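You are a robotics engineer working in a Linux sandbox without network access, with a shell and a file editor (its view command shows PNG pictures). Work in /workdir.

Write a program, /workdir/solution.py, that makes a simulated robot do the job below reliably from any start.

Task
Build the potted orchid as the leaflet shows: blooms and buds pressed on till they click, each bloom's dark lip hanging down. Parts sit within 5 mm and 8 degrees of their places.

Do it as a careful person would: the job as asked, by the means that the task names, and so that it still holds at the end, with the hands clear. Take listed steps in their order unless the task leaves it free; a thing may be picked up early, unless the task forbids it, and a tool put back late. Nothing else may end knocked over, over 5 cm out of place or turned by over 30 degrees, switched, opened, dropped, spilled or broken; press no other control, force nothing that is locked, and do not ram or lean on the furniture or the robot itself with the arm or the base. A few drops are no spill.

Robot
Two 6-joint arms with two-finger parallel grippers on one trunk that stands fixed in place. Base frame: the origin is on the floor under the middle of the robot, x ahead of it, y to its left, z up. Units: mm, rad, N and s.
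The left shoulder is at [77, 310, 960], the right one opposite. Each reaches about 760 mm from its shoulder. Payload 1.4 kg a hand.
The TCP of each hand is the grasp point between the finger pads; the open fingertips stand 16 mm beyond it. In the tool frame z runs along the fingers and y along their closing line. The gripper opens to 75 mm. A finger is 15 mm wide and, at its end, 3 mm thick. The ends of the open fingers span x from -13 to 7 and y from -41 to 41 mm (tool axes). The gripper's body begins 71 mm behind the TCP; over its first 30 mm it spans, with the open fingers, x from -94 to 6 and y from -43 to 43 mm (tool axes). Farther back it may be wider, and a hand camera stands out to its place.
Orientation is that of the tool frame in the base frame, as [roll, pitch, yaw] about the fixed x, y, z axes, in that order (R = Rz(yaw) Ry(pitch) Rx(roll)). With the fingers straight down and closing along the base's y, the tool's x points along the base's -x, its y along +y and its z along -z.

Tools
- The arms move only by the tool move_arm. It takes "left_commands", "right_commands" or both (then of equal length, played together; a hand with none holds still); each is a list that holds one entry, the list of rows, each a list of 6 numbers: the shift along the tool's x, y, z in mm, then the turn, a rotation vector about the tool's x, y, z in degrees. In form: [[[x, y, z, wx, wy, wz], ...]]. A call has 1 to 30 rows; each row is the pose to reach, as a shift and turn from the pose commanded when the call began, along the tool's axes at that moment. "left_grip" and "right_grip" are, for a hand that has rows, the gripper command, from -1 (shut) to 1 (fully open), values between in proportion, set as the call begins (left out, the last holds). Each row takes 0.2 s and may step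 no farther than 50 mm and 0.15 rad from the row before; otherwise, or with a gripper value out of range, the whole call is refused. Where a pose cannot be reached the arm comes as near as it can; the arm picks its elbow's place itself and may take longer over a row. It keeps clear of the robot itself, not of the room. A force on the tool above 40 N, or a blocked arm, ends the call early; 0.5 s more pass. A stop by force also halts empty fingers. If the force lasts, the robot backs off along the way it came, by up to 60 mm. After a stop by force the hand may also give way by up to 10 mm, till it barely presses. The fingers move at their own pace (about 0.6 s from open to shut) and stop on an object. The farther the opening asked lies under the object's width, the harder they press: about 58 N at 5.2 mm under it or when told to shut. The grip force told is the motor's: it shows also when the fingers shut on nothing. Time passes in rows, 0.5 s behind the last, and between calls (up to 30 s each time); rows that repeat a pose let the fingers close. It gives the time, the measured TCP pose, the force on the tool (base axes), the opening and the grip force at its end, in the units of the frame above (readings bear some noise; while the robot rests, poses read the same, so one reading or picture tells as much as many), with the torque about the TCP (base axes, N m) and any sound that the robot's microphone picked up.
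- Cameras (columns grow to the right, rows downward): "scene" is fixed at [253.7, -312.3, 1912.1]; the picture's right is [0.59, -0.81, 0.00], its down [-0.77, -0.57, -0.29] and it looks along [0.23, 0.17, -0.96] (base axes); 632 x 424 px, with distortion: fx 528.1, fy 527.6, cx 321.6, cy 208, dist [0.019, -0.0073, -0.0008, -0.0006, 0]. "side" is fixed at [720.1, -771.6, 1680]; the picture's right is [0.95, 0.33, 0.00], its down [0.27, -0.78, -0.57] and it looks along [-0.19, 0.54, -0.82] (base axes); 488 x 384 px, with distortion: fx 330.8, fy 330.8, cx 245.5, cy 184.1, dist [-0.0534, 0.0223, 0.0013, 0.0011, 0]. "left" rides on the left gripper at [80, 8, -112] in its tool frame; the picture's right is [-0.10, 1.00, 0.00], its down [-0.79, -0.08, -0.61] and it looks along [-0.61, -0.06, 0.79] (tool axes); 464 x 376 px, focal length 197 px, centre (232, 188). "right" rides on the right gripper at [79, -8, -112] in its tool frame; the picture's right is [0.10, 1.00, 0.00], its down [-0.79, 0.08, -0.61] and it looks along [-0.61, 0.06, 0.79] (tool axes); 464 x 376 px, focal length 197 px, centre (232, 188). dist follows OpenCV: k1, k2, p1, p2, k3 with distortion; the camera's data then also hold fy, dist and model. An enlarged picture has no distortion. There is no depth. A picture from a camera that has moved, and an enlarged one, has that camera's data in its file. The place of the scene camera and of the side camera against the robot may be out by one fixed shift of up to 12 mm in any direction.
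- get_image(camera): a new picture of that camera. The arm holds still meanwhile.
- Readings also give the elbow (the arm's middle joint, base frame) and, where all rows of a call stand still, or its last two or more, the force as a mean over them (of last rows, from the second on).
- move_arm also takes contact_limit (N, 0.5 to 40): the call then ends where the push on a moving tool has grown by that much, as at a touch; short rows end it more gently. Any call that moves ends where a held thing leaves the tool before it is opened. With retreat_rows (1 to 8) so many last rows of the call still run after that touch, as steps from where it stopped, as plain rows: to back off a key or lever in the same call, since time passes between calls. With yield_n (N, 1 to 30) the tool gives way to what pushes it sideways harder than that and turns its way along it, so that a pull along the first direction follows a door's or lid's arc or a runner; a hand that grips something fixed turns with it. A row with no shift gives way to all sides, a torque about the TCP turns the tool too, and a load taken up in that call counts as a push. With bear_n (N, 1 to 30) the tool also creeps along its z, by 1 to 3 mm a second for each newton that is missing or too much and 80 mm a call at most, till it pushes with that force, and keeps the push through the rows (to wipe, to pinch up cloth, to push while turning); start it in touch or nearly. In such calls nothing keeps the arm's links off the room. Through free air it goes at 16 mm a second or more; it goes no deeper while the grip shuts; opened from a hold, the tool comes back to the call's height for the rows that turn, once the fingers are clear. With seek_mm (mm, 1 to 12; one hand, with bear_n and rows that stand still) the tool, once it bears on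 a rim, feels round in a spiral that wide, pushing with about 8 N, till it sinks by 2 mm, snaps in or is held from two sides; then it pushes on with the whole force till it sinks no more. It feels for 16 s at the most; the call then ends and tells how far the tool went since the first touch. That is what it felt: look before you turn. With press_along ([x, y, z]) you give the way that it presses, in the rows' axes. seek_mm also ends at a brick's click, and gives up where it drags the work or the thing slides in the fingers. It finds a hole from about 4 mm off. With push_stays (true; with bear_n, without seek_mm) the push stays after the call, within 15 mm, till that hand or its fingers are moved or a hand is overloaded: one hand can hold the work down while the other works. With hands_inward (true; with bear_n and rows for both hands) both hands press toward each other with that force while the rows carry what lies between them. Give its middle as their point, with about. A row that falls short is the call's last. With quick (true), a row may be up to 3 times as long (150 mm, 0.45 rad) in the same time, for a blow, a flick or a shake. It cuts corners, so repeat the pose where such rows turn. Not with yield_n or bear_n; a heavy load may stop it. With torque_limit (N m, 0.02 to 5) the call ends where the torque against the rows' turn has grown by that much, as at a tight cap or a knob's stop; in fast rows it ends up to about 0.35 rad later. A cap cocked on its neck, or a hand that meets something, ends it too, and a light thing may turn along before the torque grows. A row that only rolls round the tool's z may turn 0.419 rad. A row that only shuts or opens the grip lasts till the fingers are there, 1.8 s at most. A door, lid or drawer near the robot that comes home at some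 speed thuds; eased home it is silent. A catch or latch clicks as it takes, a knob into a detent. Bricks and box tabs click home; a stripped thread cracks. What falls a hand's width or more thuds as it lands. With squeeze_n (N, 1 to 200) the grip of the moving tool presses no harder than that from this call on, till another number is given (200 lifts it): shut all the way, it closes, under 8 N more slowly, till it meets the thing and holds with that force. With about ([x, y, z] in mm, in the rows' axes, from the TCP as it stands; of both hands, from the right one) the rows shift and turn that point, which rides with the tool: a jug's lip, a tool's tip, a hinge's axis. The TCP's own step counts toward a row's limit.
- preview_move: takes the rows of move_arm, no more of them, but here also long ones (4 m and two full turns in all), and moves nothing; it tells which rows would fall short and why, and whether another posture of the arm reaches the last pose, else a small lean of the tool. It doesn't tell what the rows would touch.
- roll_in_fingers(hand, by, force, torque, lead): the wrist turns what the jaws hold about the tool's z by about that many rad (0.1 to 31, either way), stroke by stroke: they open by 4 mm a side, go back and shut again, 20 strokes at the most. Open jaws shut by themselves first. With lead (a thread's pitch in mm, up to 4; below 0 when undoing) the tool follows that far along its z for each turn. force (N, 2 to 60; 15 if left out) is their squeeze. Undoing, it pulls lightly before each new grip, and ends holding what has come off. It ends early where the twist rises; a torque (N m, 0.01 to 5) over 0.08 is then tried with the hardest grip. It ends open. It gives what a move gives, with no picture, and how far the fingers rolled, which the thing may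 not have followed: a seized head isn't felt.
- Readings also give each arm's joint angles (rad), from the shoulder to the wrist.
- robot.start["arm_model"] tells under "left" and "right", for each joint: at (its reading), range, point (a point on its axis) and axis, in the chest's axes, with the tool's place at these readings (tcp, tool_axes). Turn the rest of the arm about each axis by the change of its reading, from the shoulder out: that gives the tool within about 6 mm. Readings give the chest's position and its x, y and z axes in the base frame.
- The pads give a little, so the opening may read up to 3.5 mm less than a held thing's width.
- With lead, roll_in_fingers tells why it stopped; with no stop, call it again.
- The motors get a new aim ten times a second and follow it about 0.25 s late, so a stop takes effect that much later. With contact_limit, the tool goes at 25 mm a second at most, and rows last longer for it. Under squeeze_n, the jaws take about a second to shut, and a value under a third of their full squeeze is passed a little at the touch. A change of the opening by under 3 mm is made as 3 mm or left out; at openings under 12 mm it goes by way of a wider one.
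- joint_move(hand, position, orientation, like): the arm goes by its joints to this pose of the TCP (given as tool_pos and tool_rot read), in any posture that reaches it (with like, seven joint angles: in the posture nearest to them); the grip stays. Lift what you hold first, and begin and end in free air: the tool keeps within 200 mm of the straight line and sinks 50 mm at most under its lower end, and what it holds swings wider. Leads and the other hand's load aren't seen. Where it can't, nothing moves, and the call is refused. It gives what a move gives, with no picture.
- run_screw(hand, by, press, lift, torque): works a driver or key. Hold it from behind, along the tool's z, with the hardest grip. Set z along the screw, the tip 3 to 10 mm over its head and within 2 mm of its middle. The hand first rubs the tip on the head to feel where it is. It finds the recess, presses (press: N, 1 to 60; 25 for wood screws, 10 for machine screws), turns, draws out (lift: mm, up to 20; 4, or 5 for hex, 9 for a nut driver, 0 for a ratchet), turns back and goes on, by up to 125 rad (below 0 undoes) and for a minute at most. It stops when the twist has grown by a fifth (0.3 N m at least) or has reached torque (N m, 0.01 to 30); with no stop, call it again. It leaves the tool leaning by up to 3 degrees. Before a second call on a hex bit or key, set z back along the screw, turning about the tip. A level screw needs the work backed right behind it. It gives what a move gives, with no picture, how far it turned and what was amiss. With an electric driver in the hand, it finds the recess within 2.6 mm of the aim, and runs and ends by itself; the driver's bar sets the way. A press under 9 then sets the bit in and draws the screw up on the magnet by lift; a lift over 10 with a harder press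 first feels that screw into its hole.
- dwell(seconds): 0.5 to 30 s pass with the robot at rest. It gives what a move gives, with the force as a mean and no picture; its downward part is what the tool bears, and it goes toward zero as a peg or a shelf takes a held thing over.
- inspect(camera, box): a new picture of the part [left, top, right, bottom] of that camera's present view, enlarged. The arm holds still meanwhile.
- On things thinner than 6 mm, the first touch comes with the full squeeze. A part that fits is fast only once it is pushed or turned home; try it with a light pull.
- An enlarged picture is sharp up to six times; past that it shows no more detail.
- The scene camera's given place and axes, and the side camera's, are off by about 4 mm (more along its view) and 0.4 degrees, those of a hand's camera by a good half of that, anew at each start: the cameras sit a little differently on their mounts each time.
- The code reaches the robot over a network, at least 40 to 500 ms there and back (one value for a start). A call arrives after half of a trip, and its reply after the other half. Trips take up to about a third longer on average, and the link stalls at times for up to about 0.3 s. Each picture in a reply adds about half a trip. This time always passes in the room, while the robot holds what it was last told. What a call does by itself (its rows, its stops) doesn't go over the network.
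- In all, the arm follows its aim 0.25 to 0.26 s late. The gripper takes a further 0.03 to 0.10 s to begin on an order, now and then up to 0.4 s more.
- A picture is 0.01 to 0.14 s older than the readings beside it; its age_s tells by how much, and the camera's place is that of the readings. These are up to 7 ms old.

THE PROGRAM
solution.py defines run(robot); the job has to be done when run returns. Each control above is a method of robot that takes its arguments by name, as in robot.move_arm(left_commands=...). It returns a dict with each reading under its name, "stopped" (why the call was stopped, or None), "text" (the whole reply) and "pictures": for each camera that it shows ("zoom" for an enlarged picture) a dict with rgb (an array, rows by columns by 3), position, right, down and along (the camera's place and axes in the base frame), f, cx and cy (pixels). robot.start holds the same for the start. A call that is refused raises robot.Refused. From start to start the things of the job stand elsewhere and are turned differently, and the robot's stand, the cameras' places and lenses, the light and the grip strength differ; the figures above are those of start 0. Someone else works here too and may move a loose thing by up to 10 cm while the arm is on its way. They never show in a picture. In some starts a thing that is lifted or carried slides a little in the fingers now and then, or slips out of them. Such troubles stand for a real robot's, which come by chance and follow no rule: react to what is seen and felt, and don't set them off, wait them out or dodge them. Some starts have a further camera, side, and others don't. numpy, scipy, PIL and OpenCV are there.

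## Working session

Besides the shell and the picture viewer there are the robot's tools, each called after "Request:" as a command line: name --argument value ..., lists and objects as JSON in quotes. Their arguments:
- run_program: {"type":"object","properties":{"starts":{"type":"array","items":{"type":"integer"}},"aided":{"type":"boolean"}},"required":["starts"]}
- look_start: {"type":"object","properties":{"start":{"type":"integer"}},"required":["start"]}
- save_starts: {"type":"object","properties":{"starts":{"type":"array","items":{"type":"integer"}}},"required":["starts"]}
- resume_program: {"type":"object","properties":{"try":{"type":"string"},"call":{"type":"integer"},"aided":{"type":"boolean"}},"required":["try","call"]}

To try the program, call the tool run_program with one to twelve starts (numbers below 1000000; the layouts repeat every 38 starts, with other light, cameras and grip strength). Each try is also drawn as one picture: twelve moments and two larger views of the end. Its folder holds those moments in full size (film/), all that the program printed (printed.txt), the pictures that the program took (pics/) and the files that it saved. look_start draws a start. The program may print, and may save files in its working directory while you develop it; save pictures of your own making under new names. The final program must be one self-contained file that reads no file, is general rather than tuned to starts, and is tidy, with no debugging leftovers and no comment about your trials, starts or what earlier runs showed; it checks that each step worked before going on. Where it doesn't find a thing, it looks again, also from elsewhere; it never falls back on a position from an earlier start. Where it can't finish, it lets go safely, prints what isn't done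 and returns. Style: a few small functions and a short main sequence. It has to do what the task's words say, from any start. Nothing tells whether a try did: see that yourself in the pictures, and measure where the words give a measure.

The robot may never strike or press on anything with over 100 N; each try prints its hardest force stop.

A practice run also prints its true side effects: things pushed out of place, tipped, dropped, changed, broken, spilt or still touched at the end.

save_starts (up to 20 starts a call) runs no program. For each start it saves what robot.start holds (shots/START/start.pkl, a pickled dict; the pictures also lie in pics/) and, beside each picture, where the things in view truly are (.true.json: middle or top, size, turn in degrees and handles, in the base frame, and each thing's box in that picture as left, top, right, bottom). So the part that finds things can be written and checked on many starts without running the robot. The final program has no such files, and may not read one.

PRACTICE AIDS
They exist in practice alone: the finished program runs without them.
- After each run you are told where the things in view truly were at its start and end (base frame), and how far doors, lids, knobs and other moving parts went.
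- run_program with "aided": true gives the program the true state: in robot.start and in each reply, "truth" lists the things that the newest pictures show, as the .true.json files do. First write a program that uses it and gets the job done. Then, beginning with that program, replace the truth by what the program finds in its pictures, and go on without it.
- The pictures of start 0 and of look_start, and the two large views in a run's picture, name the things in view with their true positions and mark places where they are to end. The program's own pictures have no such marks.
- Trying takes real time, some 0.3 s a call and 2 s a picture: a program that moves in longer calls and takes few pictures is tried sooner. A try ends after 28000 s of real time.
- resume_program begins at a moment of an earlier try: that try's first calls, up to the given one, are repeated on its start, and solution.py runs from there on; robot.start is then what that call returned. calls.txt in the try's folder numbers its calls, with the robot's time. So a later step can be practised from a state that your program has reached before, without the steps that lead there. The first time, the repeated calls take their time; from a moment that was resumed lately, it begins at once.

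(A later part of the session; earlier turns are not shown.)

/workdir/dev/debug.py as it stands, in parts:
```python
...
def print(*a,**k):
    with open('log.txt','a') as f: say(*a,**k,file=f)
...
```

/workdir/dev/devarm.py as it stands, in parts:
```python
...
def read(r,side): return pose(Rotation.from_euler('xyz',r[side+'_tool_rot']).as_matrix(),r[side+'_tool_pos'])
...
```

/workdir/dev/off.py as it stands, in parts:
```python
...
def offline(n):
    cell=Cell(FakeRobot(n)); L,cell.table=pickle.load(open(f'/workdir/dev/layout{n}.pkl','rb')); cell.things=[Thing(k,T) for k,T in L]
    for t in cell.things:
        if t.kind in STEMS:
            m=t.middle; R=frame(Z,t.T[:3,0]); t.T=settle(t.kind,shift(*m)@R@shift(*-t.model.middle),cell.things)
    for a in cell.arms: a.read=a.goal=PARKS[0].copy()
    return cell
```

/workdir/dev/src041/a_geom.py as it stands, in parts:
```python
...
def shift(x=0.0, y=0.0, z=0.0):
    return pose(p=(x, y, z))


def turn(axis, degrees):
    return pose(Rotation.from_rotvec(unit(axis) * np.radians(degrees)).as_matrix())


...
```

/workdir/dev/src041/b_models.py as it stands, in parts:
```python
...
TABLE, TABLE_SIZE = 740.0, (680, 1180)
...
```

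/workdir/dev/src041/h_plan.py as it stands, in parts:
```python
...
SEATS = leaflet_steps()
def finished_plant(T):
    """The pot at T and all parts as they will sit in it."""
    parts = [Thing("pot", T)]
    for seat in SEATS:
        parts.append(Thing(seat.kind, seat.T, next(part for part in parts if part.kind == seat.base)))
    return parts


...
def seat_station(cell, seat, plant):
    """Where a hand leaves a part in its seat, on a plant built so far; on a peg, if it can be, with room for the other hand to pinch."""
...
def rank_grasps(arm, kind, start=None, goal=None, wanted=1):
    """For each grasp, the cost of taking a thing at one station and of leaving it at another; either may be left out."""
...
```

```bash
cd /workdir; cat dev/src/g_cell.py dev/src/f_space.py
```

```text
# ---------------------------------------------------------------- the robot among the things

PARKS = np.array([(-0.6, -0.9, 2.3, 1.1, 1.57, 0), (0.25, -0.9, 2.3, 1.1, 1.57, 0)])
DOWNWARD = np.array([turn(Z, yaw) @ turn(Y, -tilt) @ turn(Y, 180) @ turn(Z, roll)
                     for yaw in range(-120, 121, 15) for tilt in range(4, 110, 12) for roll in range(-90, 91, 30)])


class Cell:
    """Both arms, the cameras and what is known about the things."""

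    def __init__(self, robot):
        self.robot, self.arms = robot, [Arm(robot, side) for side in SIDES]
        self.lenses = {name: robot.start["pictures"][name] for name in ("scene", *SIDES)}
        self.whites = {name: grey_of(picture["rgb"]) for name, picture in self.lenses.items()}
        self.scene, self.table, self.things, self.missed = camera_of(self.lenses["scene"]), None, [], []
        self.seated, self.done, self.rng = {}, set(), np.random.default_rng(0)

    def all(self, kind):
        return [thing for thing in self.things if thing.kind == kind]

    def loose(self, kind):
        return [thing for thing in self.all(kind) if thing.loose]

    def one(self, kind):
        if not self.all(kind):
            raise Trouble(f"the {kind} isn't in sight")
        return self.all(kind)[0]

    @property
    def pot(self):
        return self.one("pot")

    @property
    def plant(self):
        return [self.pot, *self.seated.values()]

    def forget(self, thing):
        """Give up a thing that isn't where it was, with all that sits on it."""
        for part in [t for t in self.things if t.parent is thing]:
            self.forget(part)
        self.things.remove(thing)
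        self.seated = {seat: part for seat, part in self.seated.items() if part is not thing}
        self.done &= set(self.seated)

    def other(self, arm):
        return self.arms[arm is self.arms[0]]

    def nearer(self, point):
        return self.arms[int(point[1] < 0)]

    def space(self, without=(), more=(), **options):
        """The obstacles that no hand holds."""
        left_out = [arm.held for arm in self.arms] + list(without)
        return Space(self.table, [t for t in self.things if t not in left_out] + list(more), **options)

    def around(self, arm, margin=0.0):
        """The obstacles for an arm, among them the other arm."""
        other = self.other(arm)
        return self.space(balls=other.balls(other.q, load=other.load)[0], margin=margin)

    def go(self, arm, q, margin=0.0, yields=True):
        """Travel to joint angles, around whatever is in the way; the other arm makes room if it may."""
        other = self.other(arm)
        yields = yields and not other.held
        if yields and Space(self.table, [], other.balls(other.q)[0]).clearance(arm.balls(q, load=arm.load), 60, False)[0] < 60:
            self.park(other)
        for overhang in 15, 300:
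            space = self.around(arm, margin)
            out, back = way_out(arm, space, arm.q), way_out(arm, space, q)[::-1]
            route = find_route(arm, space, out[-1], back[0], overhang)
            if route is not None:
                arm.trim = np.zeros(6)
                return arm.follow(np.r_[out[1:], paced(route), back[1:]])
            if yields:
                self.park(other)
        raise Trouble(f"the {arm.side} arm has no free way")

    def park(self, arm, which=0):
        if travel(arm.q, PARKS[which]) > 80:
            self.go(arm, PARKS[which], yields=False)

    def photo(self, arm, point, radius, marks=()):
        """An enlarged view of a point's surroundings from an arm's camera, whose place is set right by marks: (model, pose) pairs."""
        lens, c = self.lenses[arm.side], apply(inv(arm.eye), point)
        size = np.array(lens["rgb"].shape[1::-1])
        half = size / 2 * np.clip(2 * radius * lens["f"] / max(c[2], 1) / size[1], 1 / 6, 1)
        centre = np.clip(c[:2] / max(c[2], 1) * lens["f"] + [lens["cx"], lens["cy"]], half, size - half)
        picture = self.robot.inspect(camera=arm.side, box=np.round(np.r_[centre - half, centre + half]).astype(int).tolist())["pictures"]["zoom"]
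        arm.read = arm.nominal.inverse(camera_of(picture) @ inv(arm.given_mount))[0][0]
        view, other = View(picture, self.whites[arm.side], arm.eye), self.other(arm)
        view.focus = point
        view.cover_balls(arm.balls(arm.q)[0] + [0, 0, 0, 0.7])
        view.hide(PALM, arm.T)
        if marks:
            view.camera = view.camera @ shift(*-sighted_shift(view, marks, 15))
        view.cover_balls(other.balls(other.q)[0] + [0, 0, 0, 1 if marks else 3])
        return view

    def shapes(self, thing):
        """The models and poses of a thing and of all that sits on it."""
        return [(thing.model, thing.T)] + [shape for part in self.things if part.parent is thing for shape in self.shapes(part)]

    def masked(self, view, thing):
        """A view with what other things hide of a thing left out."""
        view = view.copy()
        if thing.kind == "pot":
            walls = apply(thing.T, MODELS["walls"].skin(2))
            view.cover(walls[(walls - thing.middle)[:, :2] @ unit((view.camera[:3, 3] - thing.middle)[:2]) > 25], 2)
        for other in self.things:
            near = np.linalg.norm(np.cross(other.middle - thing.middle, unit(thing.middle - view.camera[:3, 3])))
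            if other is not thing and other.kind not in ("leaflet", "pad", "board") and near < thing.model.radius + other.model.radius + 10:
                view.cover(other.skin, other.model.spacing)
        return view

    def estimates(self, things, views, poses=None):
        """First guesses of the poses of things; how far off each may be depends on what holds it."""
        found = []
        for thing, T in zip(things, poses or [thing.T for thing in things]):
            base, middle = found[0] if found and thing.parent is things[0] else None, thing.model.middle
            if base:
                prior = leeway(thing.local, (0.8, 0.8, 3), (3, 3, 6))
            elif thing.kind == "pot":
                T = upright(T, 7)
                prior = leeway(T, (3, 3, 2), (0.1, 0.1, 2), SOIL * Z)
            elif isinstance(thing.parent, Arm):
                prior = leeway(thing.local, (3, 2, 3), (3, 6, 3), apply(inv(thing.local), 9 * Z))
            elif thing.kind in STEMS and thing.parent:
                prior = leeway(T, 2.5, (1, 1, 4), STEMS[thing.kind][0])
            else:
                prior = leeway(T, 6, 7, middle)
            found.append(Estimate(thing.model, T, prior, [self.masked(view, thing) for view in views], base))
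        return found

    def survey(self):
        """Look over the table with the scene camera, and add what isn't known yet, but not where close looks have twice found nothing."""
        height, width = self.lenses["scene"]["rgb"].shape[:2]
        boxes = [[round(k) for k in (i * width / 3, j * height / 3, (i + 1) * width / 3, (j + 1) * height / 3)] for j in range(3) for i in range(3)]
        view = View(mosaic([self.robot.inspect(camera="scene", box=b)["pictures"]["zoom"] for b in boxes]), self.whites["scene"], self.scene)
        for arm in self.arms:
            view.cover_balls(arm.balls(arm.q)[0] + [0, 0, 0, 8])
        if self.table is None:
            self.table, self.things = find_table(view), [find_leaflet(view)]
        for one, other in itertools.combinations(self.missed, 2):
            if np.linalg.norm(one.middle - other.middle) < 15:
                view.hide(one.model, one.T, 3 * view.scale(one.middle))
        find_things(view, self.things, self.table)
        for pot in self.all("pot"):
            if pot.T[0, 0] < 0:
                pot.T = pot.T @ turn(Z, 180)

    def viewpoints(self, arm, point, ahead, space, room=ROOM):
        """Joint angles from which an arm has a point at that place in its tool frame, and the lines of sight."""
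        poses = shift(*point) @ DOWNWARD @ shift(*-np.asarray(ahead, float))
        qs, margin = arm.kin.inverse(poses)
        poses, qs = poses[margin > 0.1], qs[margin > 0.1]
        eyes = (poses @ arm.mount)[:, :3, 3]
        free = (space.room(arm, poses, arm.width, arm.load, room) >= room) & past_robot(eyes, point)
        return qs[free], unit(point - eyes[free])


def solve_calibration(cell, sightings, fingers, seen):
    """The arms' errors and the pot's pose that best explain the pictures of the pot and of the fingers."""
    own_spread = np.r_[np.full(6, 0.04), 0.002, np.full(3, 1.6), np.full(3, 0.005), np.full(3, 2.0), np.full(3, 0.002)]
    spread = np.r_[own_spread, own_spread, 10, 10, 4, 0.003, 0.003, 0.03, 1, 1, 0.3, 0.001, 0.001, 0.005]

    def adopt(p):
        for arm, own in zip(cell.arms, p[:38].reshape(2, 19)):
            arm.offsets, arm.backlash, arm.mount = own[:6], own[6], arm.given_mount @ untwist(own[7:13])
            arm.kin.range = arm.nominal.range + np.c_[own[:6].clip(0, None), own[:6].clip(None, 0)]
            foot = arm.kin.points[0]
            arm.kin.base = untwist(p[38:44]) @ shift(*foot) @ untwist(own[13:]) @ shift(*-foot)
        cell.pot.T = seen @ untwist(p[44:])

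    def misses(p):
        adopt(p * spread)
        terms = [p]
        for arm in cell.arms:
            qs = [read + arm.offsets + arm.backlash * way * np.eye(6)[0] for read, way, _, _ in sightings[arm.side]]
            for T, (_, _, M, root) in zip(arm.kin.chain(qs)[0] if qs else (), sightings[arm.side]):
                terms.append(root @ twist(inv(T @ arm.mount @ M) @ cell.pot.T))
            terms += [root @ twist(inv(arm.mount @ M)) for M, root in fingers[arm.side]]
        return np.concatenate(terms)

    adopt(least_squares(misses, np.zeros(len(spread)), loss="soft_l1", f_scale=3, max_nfev=12).x * spread)


def in_camera(estimate):
    """An estimate's pose in its one camera's frame, and the root of its information matrix."""
    return inv(estimate.views[0].camera) @ estimate.T, np.linalg.cholesky(inv(estimate.covariance)).T


def sight_pot(cell, arm, doubt):
    view, pot = cell.photo(arm, apply(cell.pot.T, SOIL * Z), 65 + doubt), cell.pot
    view.doubt = np.array([0.5, 0.5, 0.5, 0.0015, 0.0015, 0.0015])
    view = cell.masked(view, pot)
    T = slide(view, pot.model, pot.T, doubt, np.arange(-3, 4) * doubt / 30)
    found, = fit([Estimate(pot.model, T, leeway(T, 25, 6, SOIL * Z), [view])], (20, 14, 10, 6, 4, 3, 3))
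    return [(arm.read, arm.way, *in_camera(found))] if found.share > 0.6 else []


def sight_fingers(cell, arm):
    """Pictures of an arm's own fingertips against a bare part of the table."""
    spots = box(cell.table[0, 0] + np.arange(100, 500, 40), np.linspace(cell.table[0, 1] + 70, cell.table[1, 1] - 70, 26), [TABLE])
    taken = cKDTree(np.concatenate([t.model.skin(12) @ t.T[:3, :3].T + t.T[:3, 3] for t in cell.things])[:, :2]).query(spots[:, :2])[0]
    for spot in spots[np.argsort(0.1 * np.linalg.norm(spots - arm.kin.points[0], axis=1) - np.minimum(taken, 120))]:
        qs, _ = cell.viewpoints(arm, spot, -arm.mount[:3, 3] * 1.2, cell.around(arm), 40)
        if len(qs):
            cell.go(arm, qs[travel(qs, arm.q).argmin()])
            break
    found = []
    for width in (60, 25):
        arm.grip(width)
        view = cell.photo(arm, apply(arm.T, -5 * Z), 0.45 * width + 15)
        view.rgb, view.doubt = view.rgb / np.percentile(view.rgb, 90, axis=(0, 1)).astype(np.float32), view.doubt / 4
        view.depth[:] = FAR
        estimate, = fit([Estimate(gripper_model(arm.width), arm.T, leeway(arm.T, 4, 1), [view])], (24, 16, 10, 6, 4, 3))
        found += [in_camera(estimate)] if estimate.share > 0.6 else []
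    return found


def calibrate(cell):
    """Find how far the arms and cameras are off their readings, by looking at the pot from many postures."""
    sightings, fingers, seen = {side: [] for side in SIDES}, {side: [] for side in SIDES}, cell.pot.T
    for arm in cell.arms:
        visited = [PARKS[0]]
        for i in range(14):
            known = len(sightings[arm.side])
            margin, ahead = (45, 240) if known < 3 else (15, (110, 200)[i % 2])
            qs, sights = cell.viewpoints(arm, apply(cell.pot.T, SOIL * Z), (15, 0, ahead), cell.around(arm, margin))
            qs = qs[sights[:, 2] < -0.55]
            if known < 8 and len(qs):
                novelty = np.linalg.norm((qs[:, None] - visited) * [3, 1.5, 1.5, 1.5, 1.5, 0.7], axis=2).min(1)
                visited.append(qs[novelty.argmax() if known else np.abs(qs[:, 3:] - [0, 1.57, 0]).sum(1).argmin()])
                with contextlib.suppress(Trouble):
                    cell.go(arm, visited[-1], margin)
                    sightings[arm.side] += sight_pot(cell, arm, 70 if known < 2 else 40 if known < 4 else 12)
                    solve_calibration(cell, sightings, fingers, seen)
        if len(sightings[arm.side]) < 6:
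            raise Trouble(f"the {arm.side} camera doesn't find the pot")
        fingers[arm.side] = sight_fingers(cell, arm)
        solve_calibration(cell, sightings, fingers, seen)
        cell.park(arm)
    error = (cell.pot.T - seen)[:2, 3]
    cell.scene, cell.table = shift(*error) @ cell.scene, cell.table + error
    for thing in cell.things:
        if thing is not cell.pot:
            thing.T = shift(*error) @ thing.T


# ---------------------------------------------------------------- keeping clear

ROBOT_BOXES = [((-300, -450, 0), (180, 450, 874)), ((-90, -50, 0), (20, 50, 1800)), ((-300, 500, 0), (215, 1000, 920)),
               ((0, 240, 0), (125, 360, 1010)), ((0, -360, 0), (125, -240, 1010))]
ROOM = 14.0  # mm kept free around an arm that travels
LINK_ROOM = 17.0  # mm more kept between a link and the things or the other arm
BALL_SIZES = np.array([3.5, 8, 12, 18, 38, LINK])


def box_distance(points, low, high):
    out = np.maximum(np.asarray(low) - points, points - np.asarray(high))
    return np.linalg.norm(np.maximum(out, 0), axis=-1) + np.minimum(out.max(-1), 0)


def past_robot(eyes, point):
    """Whether the lines of sight from some places to a point miss the robot's stand."""
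    rays = point + np.multiply.outer(np.linspace(0.1, 1, 12), eyes - point)
    return np.all([box_distance(rays, *corners).min(0) > 0 for corners in ROBOT_BOXES], 0)


def gap_to(tree, balls, enough):
    """The gap between each ball and some points, counted up to a limit."""
    gaps = np.full(balls.shape[:-1], float(enough))
    for group in balls[..., 3] < 10, balls[..., 3] >= 10:
        part = balls[group]
        gaps[group] = tree.query(part[:, :3], distance_upper_bound=part[:, 3].max(initial=0) + enough)[0] - part[:, 3]
    return np.minimum(gaps, enough)


class Space:
    """The table, the robot's stand, some things and perhaps the balls of another arm, none smaller than berth, as obstacles."""

    def __init__(self, table, things, balls=None, margin=0.0, berth=12.0):
        self.table, self.margin = table, margin
        self.stand, self.flat = [(np.eye(4), *corners) for corners in ROBOT_BOXES], [(np.eye(4), (*table[0], 0), (*table[1], TABLE))]
        self.flat += [(inv(t.T), t.model.vertices.min(0), t.model.vertices.max(0)) for t in things if t.kind in FIXTURES]
        self.trees = [(cKDTree(np.concatenate([np.zeros((1, 3))] + [t.skin for t in things if t.kind not in FIXTURES + ("leaflet",)])), 0)]
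        self.trees += [(cKDTree(t.skin), 15) for t in things if t.kind == "leaflet"]
        if balls is not None:
            sizes = np.maximum(BALL_SIZES[np.searchsorted(BALL_SIZES, balls[:, 3])], berth)
            self.trees += [(cKDTree(balls[sizes == size, :3]), size) for size in set(sizes)]

    def clearance(self, balls, enough=25.0, furniture=True):
        """For sets of balls (n, k, 4), the least gap of each to the obstacles, counted up to a limit."""
        links, balls = balls[..., 3:] == LINK, balls + [0, 0, 0, self.margin]
        wide = balls + [0, 0, 0, LINK_ROOM]
        guarded = np.where(links, wide, balls)
        gaps = np.min([gap_to(tree, wide if thick == LINK else guarded, enough + thick) - thick for tree, thick in self.trees], 0)
        low, back = balls[..., 2] - balls[..., 3] < TABLE + 30 + enough, balls[..., 0] - balls[..., 3] < 215 + enough
        for boxes, near, spare in ((self.flat, low, 0), (self.stand, back, self.margin + 8)) if furniture else ():
            for T, *corners in boxes:
                gaps[near] = np.minimum(gaps[near], box_distance(apply(T, balls[near, :3]), *corners) - balls[near, 3] + spare)
        return gaps.min(1)

    def room(self, arm, poses, width, load=None, enough=ROOM):
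        """For tool poses: the clearance of the arm, or a number far below zero where it can't reach."""
        qs, margin = arm.kin.inverse(poses)
        gaps = np.full(len(qs), -99.0)
        reached = np.flatnonzero(margin > 0.045)
        for part in np.array_split(reached, len(reached) // 400 + 1) if len(reached) else ():
            gaps[part] = self.clearance(arm.balls(qs[part], np.broadcast_to(width, len(qs))[part], load), enough)
        return gaps


def travel(a, b):
    return np.linalg.norm((a - b) * LEVER, axis=-1)


def waypoints(arm, ends, n=500):
    """Joint angles to try on the way: behind and above its ends at first, then farther and farther afield."""
    rng = np.random.default_rng(0)
    near = [shift(z=up) @ T @ shift(z=-back) for up, back in ((0, 50), (50, 0), (70, 70), (0, 120), (150, 0)) for T in arm.kin.chain(ends)[0]]
    qs, margin = arm.kin.inverse(np.array(near))
    mixed = ends[0] + rng.uniform(-0.3, 1.3, (n, 6)).clip(0, 1) * (ends[1] - ends[0])
    spread = np.linspace(0.2, 0.7, n)[:, None]
    far = (mixed + spread * (rng.normal(size=(n, 6)) - np.eye(6)[1])).clip(*(arm.kin.range + [0.08, -0.08]).T)
    return np.r_[qs[margin > 0.06], far]


def way_out(arm, space, q):
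    """Joint angles that lead in a straight line from q to where the arm has room, without coming nearer to anything."""
    T, options = arm.kin.forward(q), []
    for i, way in enumerate(unit([-T[:3, 2], Z, Z - T[:3, 2], *(side * T[:3, a] for a in (0, 1) for side in (1, -1))])):
        poses = np.array([shift(*way * mm) @ T for mm in range(0, 100, 6)])
        room = space.room(arm, poses, arm.width, arm.load)
        room[np.maximum.accumulate(np.maximum.accumulate(room) - room) > 1.5] = -FAR
        options.append((room.max() - room.argmax() / 8 - i / 3, poses[:room.argmax() + 1]))
        if room.max() >= ROOM and not i:
            break
    return arm.kin.inverse(max(options, key=lambda option: option[0])[1])[0]


def find_route(arm, space, start, goal, overhang):
    """Joint angles between which the arm can travel in straight joint moves, or None. A tree of ways grows from either end.

    What the hand carries keeps over the table, but for that overhang.
    """
    ends, load = np.array([start, goal]), arm.load
    at_ends = space.clearance(arm.balls(ends, load=load))

    def inland(qs):
        return inside(space.table, arm.kin.chain(qs)[0][:, :3, 3]) if arm.held else np.zeros(len(qs))

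    shore = min(*inland(ends), 80) - overhang

    def advance(a, b):
        """b if the way there is free, else a place short of the obstacle."""
        qs = np.linspace(a, b, int(travel(a, b) / np.clip(at_ends.min() + space.margin, 5, 12)) + 2)
        need = np.minimum(ROOM, (at_ends - 1.5 + 0.15 * travel(qs[:, None], ends)).min(1))
        for i in range(0, len(qs), 16):
            part = np.s_[i:i + 16]
            blocked = (space.clearance(arm.balls(qs[part], load=load), ROOM) < need[part]) | (inland(qs[part]) < shore)
            if blocked.any():
                return qs[max(i + blocked.argmax() - 4, 0)]
        return b

    def extend(tree, target):
        way = min(tree, key=lambda way: travel(way[-1], target))
        tree.append(way + [advance(way[-1], target)])
        return tree[-1]

    def shorten(route):
        k = next(k for k in range(len(route) - 1, 0, -1) if k == 1 or advance(route[0], route[k]) is route[k])
        return [route[0]] + (shorten(route[k:]) if k < len(route) - 1 else [route[k]])

    if advance(start, goal) is goal:
        return ends
    trees = [[start]], [[goal]]
    for i, target in enumerate(waypoints(arm, ends) if at_ends.min() + space.margin > -8 else ()):
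        one = extend(trees[i % 2], target)
        two = extend(trees[1 - i % 2], one[-1])
        if two[-1] is one[-1]:
            route = (one + two[-2::-1])[::1 - 2 * (i % 2)]
            for _ in range(2):
                route = shorten([q for a, b in zip(route, route[1:]) for q in np.linspace(a, b, 3, endpoint=False)] + route[-1:])[::-1]
            return np.array(route)
    return None


def paced(route, step=42.0):
    """Joint angles along a route that start and end gently and slow down at its corners."""
    rows = []
    for a, b in zip(route, route[1:]):
        t = np.linspace(0, 1, int(travel(a, b) / step) + 3)[1:]
        rows.append(a + np.outer(0.3 * t + 0.7 * t * t * (3 - 2 * t), b - a))
    return np.concatenate(rows)
```

```bash
cd /workdir; cat dev/track.py | head -50; sed -n 80,100p dev/common.py; grep -n "class Kinematics" -A62 dev/src/a_geom.py
```

```text
"""track.py RUN STEP [from to [ncols]]: run the present vision over the recorded insertion looks, carrying its own estimates on"""
exec(open('/workdir/dev/common.py').read())
LAST=[None]; _refine=refine
def refine(e): LAST.append(_refine(e)); return LAST[-1]
def track(run,k,a=0,b=1e9,show=True):
    rp=Replay(run,k); cell=rp.cell; ims=[]; prev=None; rows=[]
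    for st in rp.states:
        if not a<=st['n']<=b or st['stack'][0]!='sight_seat': prev=None; continue
        if prev is None or [x[2] for x in prev['things']]!=[x[2] for x in st['things']]: rp.set_things(st)
        prev=st; things=[cell.things[i] for i in st['idx']]; seat=SEATS[st['seat']]
        rp.set_arms(st['views'][0][3]); calls=[v[0] for v in st['views']]; qs={v[0]:v[3] for v in st['views']}
        def inspect(camera,box): c=calls.pop(0); return dict(pictures=dict(zoom=loadpic(rp.pics[c])))
        rp.inspect=inspect; LAST.clear(); t0=time.time(); before=[t.T for t in things]
        ok=sight_seat(cell,[cell.arms[SIDES.index(v[1])] for v in st['views']],seat,things[1])
        es=[e for e in LAST if len(e)>=2][-1]; off=seat.offset(things[1],things[0])
        line='%d %-10s old %d new %d'%(st['n'],st['stack'][1],st.get('ok',-1),ok)+''.join(' | %s %.2f %s'%(t.kind[:5],e.share,' '.join('%d/%d'%x for x in e.each)) for t,e in zip(things,es))+' | off %.1f %.1f %.1f'%off+' %.1fs'%(time.time()-t0)
        rows.append((st.get('ok',-1),ok,es[0].share,es[-1].share))
        if show: print(line); ims.append(ov(es,280,'%d %.1f %.1f %.0f'%(st['n'],*off)))
    return ims,np.array(rows,float).reshape(-1,4)
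if __name__=='__main__':
    if sys.argv[1]=='all':
        for f in sorted(glob.glob('/workdir/runs/%s_start*/states??.pkl'%sys.argv[2])):
            run,k=f.split('/')[3],int(f[-6:-4])
            if len(sys.argv)>3 and str(k) not in sys.argv[3:]: continue
            r=track(run,k,show=False)[1]
            if len(r): print(run,k,len(r),'ok old %d new %d'%tuple(r[:,:2].sum(0)),'mean shares',r[:,2:].mean(0),'low',np.percentile(r[:,2:],15,axis=0),flush=True)
    else:
        ims,_=track(sys.argv[1],int(sys.argv[2]),*map(int,sys.argv[3:5])); sheet(ims[:12],'/tmp/m.png',2); 
        if len(ims)>12: sheet(ims[12:24],'/tmp/m2.png',2)
    def set_arms(s,qs):
        for a,(read,way,width) in zip(s.cell.arms,qs): a.read,a.way,a.width=read,way,width
    def views(s,st):
        out=[]
        for call,side,doubt,qs in st['views']:
            s.set_arms(qs); s.call=call; arm=s.cell.arms[SIDES.index(side)]
            v=s.cell.photo(arm,arm.T[:3,3],50); v.doubt=doubt.copy(); out.append(v)
        s.set_arms(st['arms']); return out
    def load(s,st):
        s.set_things(st); v=s.views(st); return [s.cell.things[i] for i in st['idx']],v
def ov(estimates,h=300,txt=''):
    ims=[overlay(estimates,j) for j in range(len(estimates[0].views))]
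    im=np.concatenate([cv2.resize(i,(i.shape[1]*h//i.shape[0],h),interpolation=cv2.INTER_AREA) for i in ims],1)
    cv2.putText(im,txt,(3,h-6),0,0.5,(255,255,255),1); return im
86:class Kinematics:
87-    """One arm: a turntable, three parallel joints and a wrist whose last two axes meet."""
88-
89-    JOINTS = [0, 1, 3, 4, 5, 6]
90-
91-    def __init__(self, start, side):
92-        model, chest = start["arm_model"][side], np.array(start["chest position"])
93-        self.at = np.array(model["at"])[self.JOINTS]
94-        self.range = np.array(model["range"])[self.JOINTS]
95-        self.points = np.array(model["point"])[self.JOINTS] + chest
96-        self.axes = unit(np.array(model["axis"])[self.JOINTS])
97-        tool_axes = Rotation.from_matrix(np.array(model["tool_axes"]).T).as_matrix()
98-        self.tool = pose(tool_axes, np.array(model["tcp"]) + chest)
99-        p, a = self.points, self.axes
100-        wrist = p[4] + a[4] * ((p[5] - p[4]) @ a[4])
101-        self.wrist_in_tool = apply(inv(self.tool), wrist)
102-        ahead = np.cross(a[1], Z)
103-        plane = [complex((v - p[0]) @ ahead, v[2]) for v in (p[1], p[2], p[3], wrist)]
104-        self.shoulder, self.links = plane[0], np.diff(plane)
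105-        self.base, self.offset = np.eye(4), np.zeros(6)
106-        self.offset = self.at - self._angles(self.tool[None])[0][0]
107-
108-    def chain(self, q):
109-        """For joint angles (n, 6): the tool poses, and each joint's point and axis."""
110-        q = np.atleast_2d(q)
111-        T = np.tile(self.base, (len(q), 1, 1))
112-        points, axes = [], []
113-        for i in range(6):
114-            points.append(T[:, :3, :3] @ self.points[i] + T[:, :3, 3])
115-            axes.append(T[:, :3, :3] @ self.axes[i])
116-            step = np.tile(np.eye(4), (len(q), 1, 1))
117-            step[:, :3, :3] = Rotation.from_rotvec(np.outer(q[:, i] - self.at[i], self.axes[i])).as_matrix()
118-            step[:, :3, 3] = self.points[i] - step[:, :3, :3] @ self.points[i]
119-            T = T @ step
120-        return T @ self.tool, np.stack(points, 1), np.stack(axes, 1)
121-
122-    def forward(self, q):
123-        return self.chain(q)[0][0]
124-
125-    def _angles(self, T):
126-        w = T[:, :3, :3] @ self.wrist_in_tool + T[:, :3, 3]
127-        flat = (w[:, 0] - self.points[0, 0]) + 1j * (w[:, 1] - self.points[0, 1])
128-        heading = np.angle(flat)
129-        ahead = np.c_[np.cos(heading), np.sin(heading), 0 * heading]
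130-        left = np.cross(Z, ahead)
131-        z = T[:, :3, 2]
132-        pitch = np.arctan2(z[:, 2], np.sum(z * ahead, 1))
133-        lean = np.arcsin(np.clip(np.sum(z * left, 1), -1, 1))
134-        up = Z * np.cos(pitch)[:, None] - ahead * np.sin(pitch)[:, None]
135-        roll = np.arctan2(np.sum(T[:, :3, 1] * up, 1), -np.sum(T[:, :3, 0] * up, 1))
136-        l1, l2, l3 = np.abs(self.links)
137-        d = np.abs(flat) + 1j * w[:, 2] - l3 * np.exp(1j * pitch) - self.shoulder
138-        cosine = (np.abs(d) ** 2 - l1 ** 2 - l2 ** 2) / (2 * l1 * l2)
139-        bend = np.arccos(np.clip(cosine, -1, 1))
140-        upper = np.angle(d) + np.arctan2(l2 * np.sin(bend), l1 + l2 * np.cos(bend))
141-        a, hand = self.axes, self.tool[:3, 2]
142-        q = np.c_[heading * np.sign(a[0, 2]), -upper, bend, wrap(upper - bend - pitch),
143-                  lean * np.sign(np.cross(a[4], hand) @ a[3]), roll * np.sign(a[5] @ hand)]
144-        return q + self.offset, np.where(np.abs(cosine) < 1, bend - 0.15, -0.15 - (np.abs(cosine) - 1))
145-
146-    def inverse(self, T):
147-        """For tool poses (n, 4, 4): joint angles, and the margin (rad) to the nearest joint stop or to full stretch."""
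148-        q, stretch = self._angles(inv(self.base) @ np.asarray(T).reshape(-1, 4, 4))
```

```bash
cd /workdir; sed -n 148,156p dev/src/a_geom.py; python dev/track.py 041_start0 18 1949 1979 | cut -c1-150
```

```text
        q, stretch = self._angles(inv(self.base) @ np.asarray(T).reshape(-1, 4, 4))
        return q, np.minimum(np.minimum(q - self.range[:, 0], self.range[:, 1] - q).min(1), stretch / 3)
1949 sight_held old 1 new 1 | short 0.64 28/41 17/23 | bud 0.80 20/29 41/41 | off 6.7 29.8 3.4 0.6s
1954 sight_held old 1 new 1 | short 0.74 54/60 9/19 | bud 0.75 16/26 38/40 | off 1.1 6.1 0.5 0.1s
1957 sight_held old 1 new 1 | short 0.84 71/75 7/12 | bud 0.69 15/27 33/37 | off 0.9 6.6 2.2 0.4s
1960 sight_held old 1 new 1 | short 0.85 71/73 7/13 | bud 0.72 12/26 41/42 | off 0.2 6.3 1.2 0.1s
1963 sight_held old 1 new 1 | short 0.89 68/70 | bud 0.79 13/17 29/30 | off 1.0 0.4 1.8 0.1s
1966 sight_held old 1 new 1 | short 0.84 66/67 2/8 | bud 0.73 17/24 36/43 | off 1.1 2.0 1.3 0.1s
1969 sight_held old 1 new 1 | short 0.88 62/65 11/12 | bud 0.71 17/24 35/43 | off 0.6 1.9 1.5 0.1s
1972 sight_held old 1 new 1 | short 0.90 66/69 13/13 | bud 0.69 14/24 35/41 | off 0.5 2.2 2.4 0.4s
1975 sight_held old 1 new 1 | short 0.88 64/66 8/10 | bud 0.74 15/24 39/43 | off 0.9 2.6 3.1 0.1s
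1978 sight_held old 1 new 1 | short 0.91 62/64 15/15 | bud 0.70 11/24 38/40 | off 0.3 4.1 3.0 0.1s
```

View /tmp/m.png

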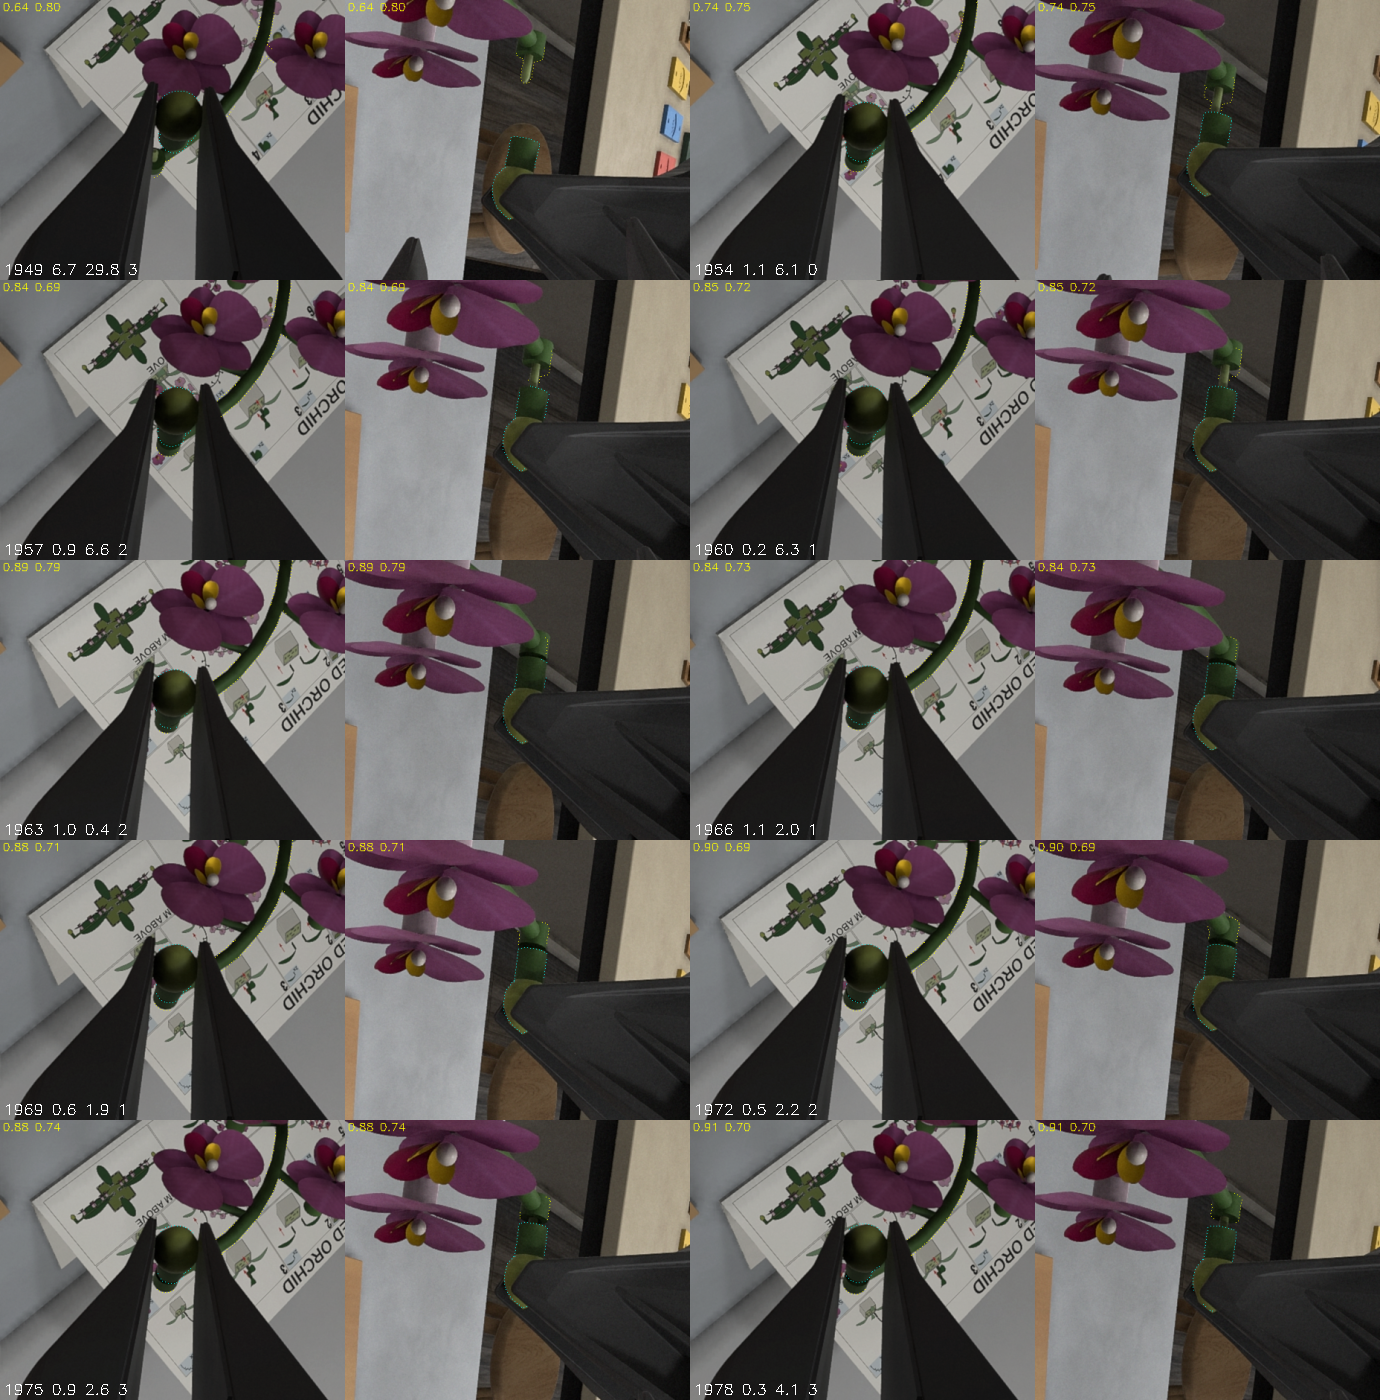

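```bash
cd /workdir; cat dev/off.py; cat > dev/f14.py <<'EOF'
"""pairability map: python dev/f14.py x"""
exec(open('/workdir/dev/off.py').read())
cell=offline(0); cell.table[0,0]=300
for x in map(float,sys.argv[1:]):
  for yaw in -15,0:
    for y in -140,-110,-80,-50,-20:
        plant=finished_plant(shift(x,y,TABLE)@turn(Z,yaw)); out=[]; t0=time.time()
        for i in 9,10,11,16,17,18:
            seat=SEATS[i]; st=seat_station(cell,seat,plant[:i+1])
            c=[rank_grasps(a,seat.kind,goal=st).min() for a in cell.arms]
            out.append('%d:%s%4.1f/%4.1f'%(i,' ' if st.pinches else '*',*np.minimum(c,9.9)))
        print(x,yaw,y,' '.join(out),'%.0fs'%(time.time()-t0),flush=True)
EOF
export OMP_NUM_THREADS=1 OPENBLAS_NUM_THREADS=1; (timeout 500 python dev/f14.py 440 520 > /tmp/a.txt &  timeout 500 python dev/f14.py 480 560 > /tmp/b.txt; wait); cat /tmp/a.txt /tmp/b.txt
```

```text
exec(open('/workdir/dev/common.py').read())
class FakeRobot:
    def __init__(s,n): s.start=pickle.load(open(f'/workdir/shots/{n}/start.pkl','rb'))
def offline(n):
    cell=Cell(FakeRobot(n)); L,cell.table=pickle.load(open(f'/workdir/dev/layout{n}.pkl','rb')); cell.things=[Thing(k,T) for k,T in L]
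    for t in cell.things:
        if t.kind in STEMS:
            m=t.middle; R=frame(Z,t.T[:3,0]); t.T=settle(t.kind,shift(*m)@R@shift(*-t.model.middle),cell.things)
    for a in cell.arms: a.read=a.goal=PARKS[0].copy()
    return cell
440.0 -15 -140 9:  0.6/ 0.4 10:  0.3/ 0.3 11:  0.0/ 1.7 16:  0.1/ 2.3 17:  0.0/ 9.9 18:  1.3/ 9.9 25s
440.0 -15 -110 9:  0.5/ 0.3 10:  0.3/ 0.4 11:  0.0/ 1.6 16:  0.2/ 2.3 17:  0.0/ 9.9 18:  1.2/ 0.8 22s
440.0 -15 -80 9:  0.5/ 0.8 10:  0.4/ 0.4 11:  0.1/ 2.5 16:  0.2/ 1.5 17:  0.0/ 9.9 18:  0.7/ 0.6 18s
440.0 -15 -50 9:  0.5/ 9.9 10:  0.4/ 0.6 11:  0.2/ 2.5 16:  0.5/ 1.3 17:  0.0/ 9.9 18:  0.4/ 0.5 16s
440.0 -15 -20 9:  0.5/ 1.2 10:  0.5/ 0.6 11:  0.3/ 2.0 16:  0.4/ 1.2 17:  0.4/ 1.7 18:  0.3/ 0.4 16s
440.0 0 -140 9:  0.5/ 1.4 10:  0.3/ 0.1 11:  0.0/ 1.5 16:  0.5/ 2.3 17:  0.8/ 9.9 18:  3.9/ 9.9 23s
440.0 0 -110 9:  0.5/ 0.5 10:  0.3/ 0.1 11:  0.0/ 1.0 16:  0.5/ 2.3 17:  0.1/ 9.9 18:  3.7/ 9.9 20s
440.0 0 -80 9:  0.6/ 0.6 10:  0.5/ 0.1 11:  0.0/ 0.9 16:  0.3/ 2.3 17:  0.0/ 9.9 18:  2.0/ 0.7 18s
440.0 0 -50 9:  0.6/ 0.1 10:  0.6/ 0.0 11:  0.1/ 0.9 16:  0.2/ 2.3 17:  0.0/ 9.9 18:  1.2/ 0.6 16s
440.0 0 -20 9:  0.6/ 0.0 10:  0.8/ 0.0 11:  0.2/ 0.9 16:  0.1/ 2.3 17:  0.0/ 9.9 18:  0.8/ 0.4 12s
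520.0 -15 -140 9:  0.2/ 9.9 10:  0.3/ 0.7 11:  0.4/ 2.2 16:  0.1/ 2.7 17:  0.0/ 9.9 18:  1.2/ 9.9 19s
520.0 -15 -110 9:  0.3/ 0.7 10:  0.3/ 0.6 11:  0.5/ 2.3 16:  0.1/ 2.5 17:  0.0/ 9.9 18:  1.2/ 9.9 21s
520.0 -15 -80 9:  0.5/ 9.9 10:  0.3/ 0.6 11:* 0.0/ 0.0 16:  0.5/ 2.4 17:  0.0/ 9.9 18:  1.3/ 9.9 16s
520.0 -15 -50 9:  0.6/ 9.9 10:  0.4/ 9.9 11:* 0.1/ 0.0 16:  0.5/ 1.5 17:  0.1/ 9.9 18:  0.9/ 1.1 9s
520.0 -15 -20 9:  0.6/ 9.9 10:  0.4/ 9.9 11:* 0.1/ 0.0 16:  0.4/ 1.3 17:  0.1/ 9.9 18:  0.7/ 0.7 7s
520.0 0 -140 9:  0.4/ 0.2 10:  0.3/ 0.1 11:  0.3/ 1.1 16:  1.0/ 2.3 17:  1.4/ 9.9 18:* 1.2/ 0.0 17s
520.0 0 -110 9:  0.3/ 0.2 10:  0.4/ 0.1 11:  0.4/ 0.9 16:  0.6/ 2.2 17:  0.8/ 9.9 18:* 0.6/ 0.0 17s
520.0 0 -80 9:  0.6/ 0.2 10:  0.4/ 0.1 11:  9.9/ 0.9 16:  0.5/ 2.2 17:  0.5/ 9.9 18:* 0.2/ 0.0 19s
520.0 0 -50 9:  0.6/ 0.0 10:  0.8/ 0.0 11:  9.9/ 1.1 16:  0.5/ 2.2 17:  0.4/ 9.9 18:  1.9/ 9.9 18s
520.0 0 -20 9:  0.5/ 0.0 10:  0.5/ 0.2 11:  9.9/ 1.8 16:  0.1/ 2.1 17:  0.0/ 9.9 18:  1.8/ 0.9 24s
480.0 -15 -140 9:  0.5/ 9.9 10:  0.3/ 0.4 11:  0.1/ 2.0 16:  0.1/ 2.4 17:  0.0/ 9.9 18:  1.4/ 9.9 27s
480.0 -15 -110 9:  0.6/ 0.8 10:  0.3/ 0.4 11:  0.2/ 2.0 16:  0.2/ 2.3 17:  0.0/ 9.9 18:  1.2/ 9.9 22s
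480.0 -15 -80 9:  0.6/ 0.7 10:  0.3/ 0.5 11:  0.3/ 2.0 16:  0.4/ 2.3 17:  0.0/ 9.9 18:  1.0/ 0.8 19s
480.0 -15 -50 9:  0.6/ 9.9 10:  0.3/ 0.6 11:  0.4/ 2.2 16:  0.5/ 1.4 17:  0.1/ 9.9 18:  0.7/ 0.6 17s
480.0 -15 -20 9:  0.5/ 1.2 10:  0.3/ 0.7 11:  9.9/ 2.9 16:  0.3/ 1.1 17:  0.1/ 9.9 18:  0.3/ 0.5 18s
480.0 0 -140 9:  0.3/ 0.5 10:  0.3/ 0.1 11:  0.2/ 1.2 16:  0.6/ 2.4 17:  0.9/ 9.9 18:* 0.7/ 0.0 20s
480.0 0 -110 9:  0.5/ 0.3 10:  0.3/ 0.1 11:  0.2/ 1.0 16:  0.5/ 2.3 17:  0.6/ 9.9 18:  3.8/ 9.9 17s
480.0 0 -80 9:  0.5/ 0.3 10:  0.3/ 0.1 11:  0.2/ 0.9 16:  0.4/ 2.3 17:  0.1/ 9.9 18:  3.1/ 9.9 19s
480.0 0 -50 9:  0.6/ 0.0 10:  0.5/ 0.0 11:  0.4/ 0.9 16:  0.2/ 2.3 17:  0.0/ 9.9 18:  2.0/ 0.8 18s
480.0 0 -20 9:  0.5/ 0.0 10:  0.5/ 0.0 11:  9.9/ 1.0 16:  0.1/ 2.3 17:  0.0/ 9.9 18:  1.2/ 0.6 17s
560.0 -15 -140 9:  0.0/ 9.9 10:  0.4/ 0.7 11:* 0.0/ 0.2 16:  0.1/ 9.9 17:  0.3/ 9.9 18:  3.4/ 9.9 16s
560.0 -15 -110 9:  0.0/ 9.9 10:  0.4/ 1.0 11:* 0.0/ 0.1 16:  0.2/ 9.9 17:  0.0/ 9.9 18:  1.2/ 9.9 11s
560.0 -15 -80 9:  0.0/ 9.9 10:  0.5/ 9.9 11:* 0.0/ 0.0 16:  0.5/ 2.6 17:  0.0/ 9.9 18:  1.3/ 9.9 12s
560.0 -15 -50 9:  0.2/ 9.9 10:  0.6/ 9.9 11:* 0.1/ 0.0 16:  0.4/ 2.5 17:  0.1/ 9.9 18:  1.2/ 9.9 11s
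560.0 -15 -20 9:  0.3/ 9.9 10:  1.0/ 9.9 11:* 0.1/ 0.2 16:  0.4/ 2.4 17:  0.1/ 9.9 18:  0.8/ 9.9 6s
560.0 0 -140 9:  0.1/ 0.0 10:  0.6/ 0.2 11:  9.9/ 1.1 16:  1.3/ 9.9 17:* 1.3/ 0.2 18:* 2.2/ 0.0 18s
560.0 0 -110 9:  0.1/ 0.1 10:  0.6/ 0.3 11:  9.9/ 1.1 16:  0.9/ 2.2 17:* 0.7/ 0.3 18:* 1.2/ 0.0 18s
560.0 0 -80 9:  0.2/ 0.2 10:  0.6/ 0.2 11:  9.9/ 1.1 16:  0.7/ 2.1 17:  1.0/ 9.9 18:* 0.6/ 0.0 18s
560.0 0 -50 9:  0.6/ 0.1 10:  0.7/ 0.4 11:  9.9/ 1.9 16:  0.7/ 2.0 17:  0.6/ 9.9 18:* 0.3/ 0.0 25s
560.0 0 -20 9:  0.7/ 0.1 10:  1.0/ 0.3 11:  9.9/ 1.9 16:  0.5/ 1.9 17:  0.6/ 9.9 18:  2.6/ 9.9 26s
```

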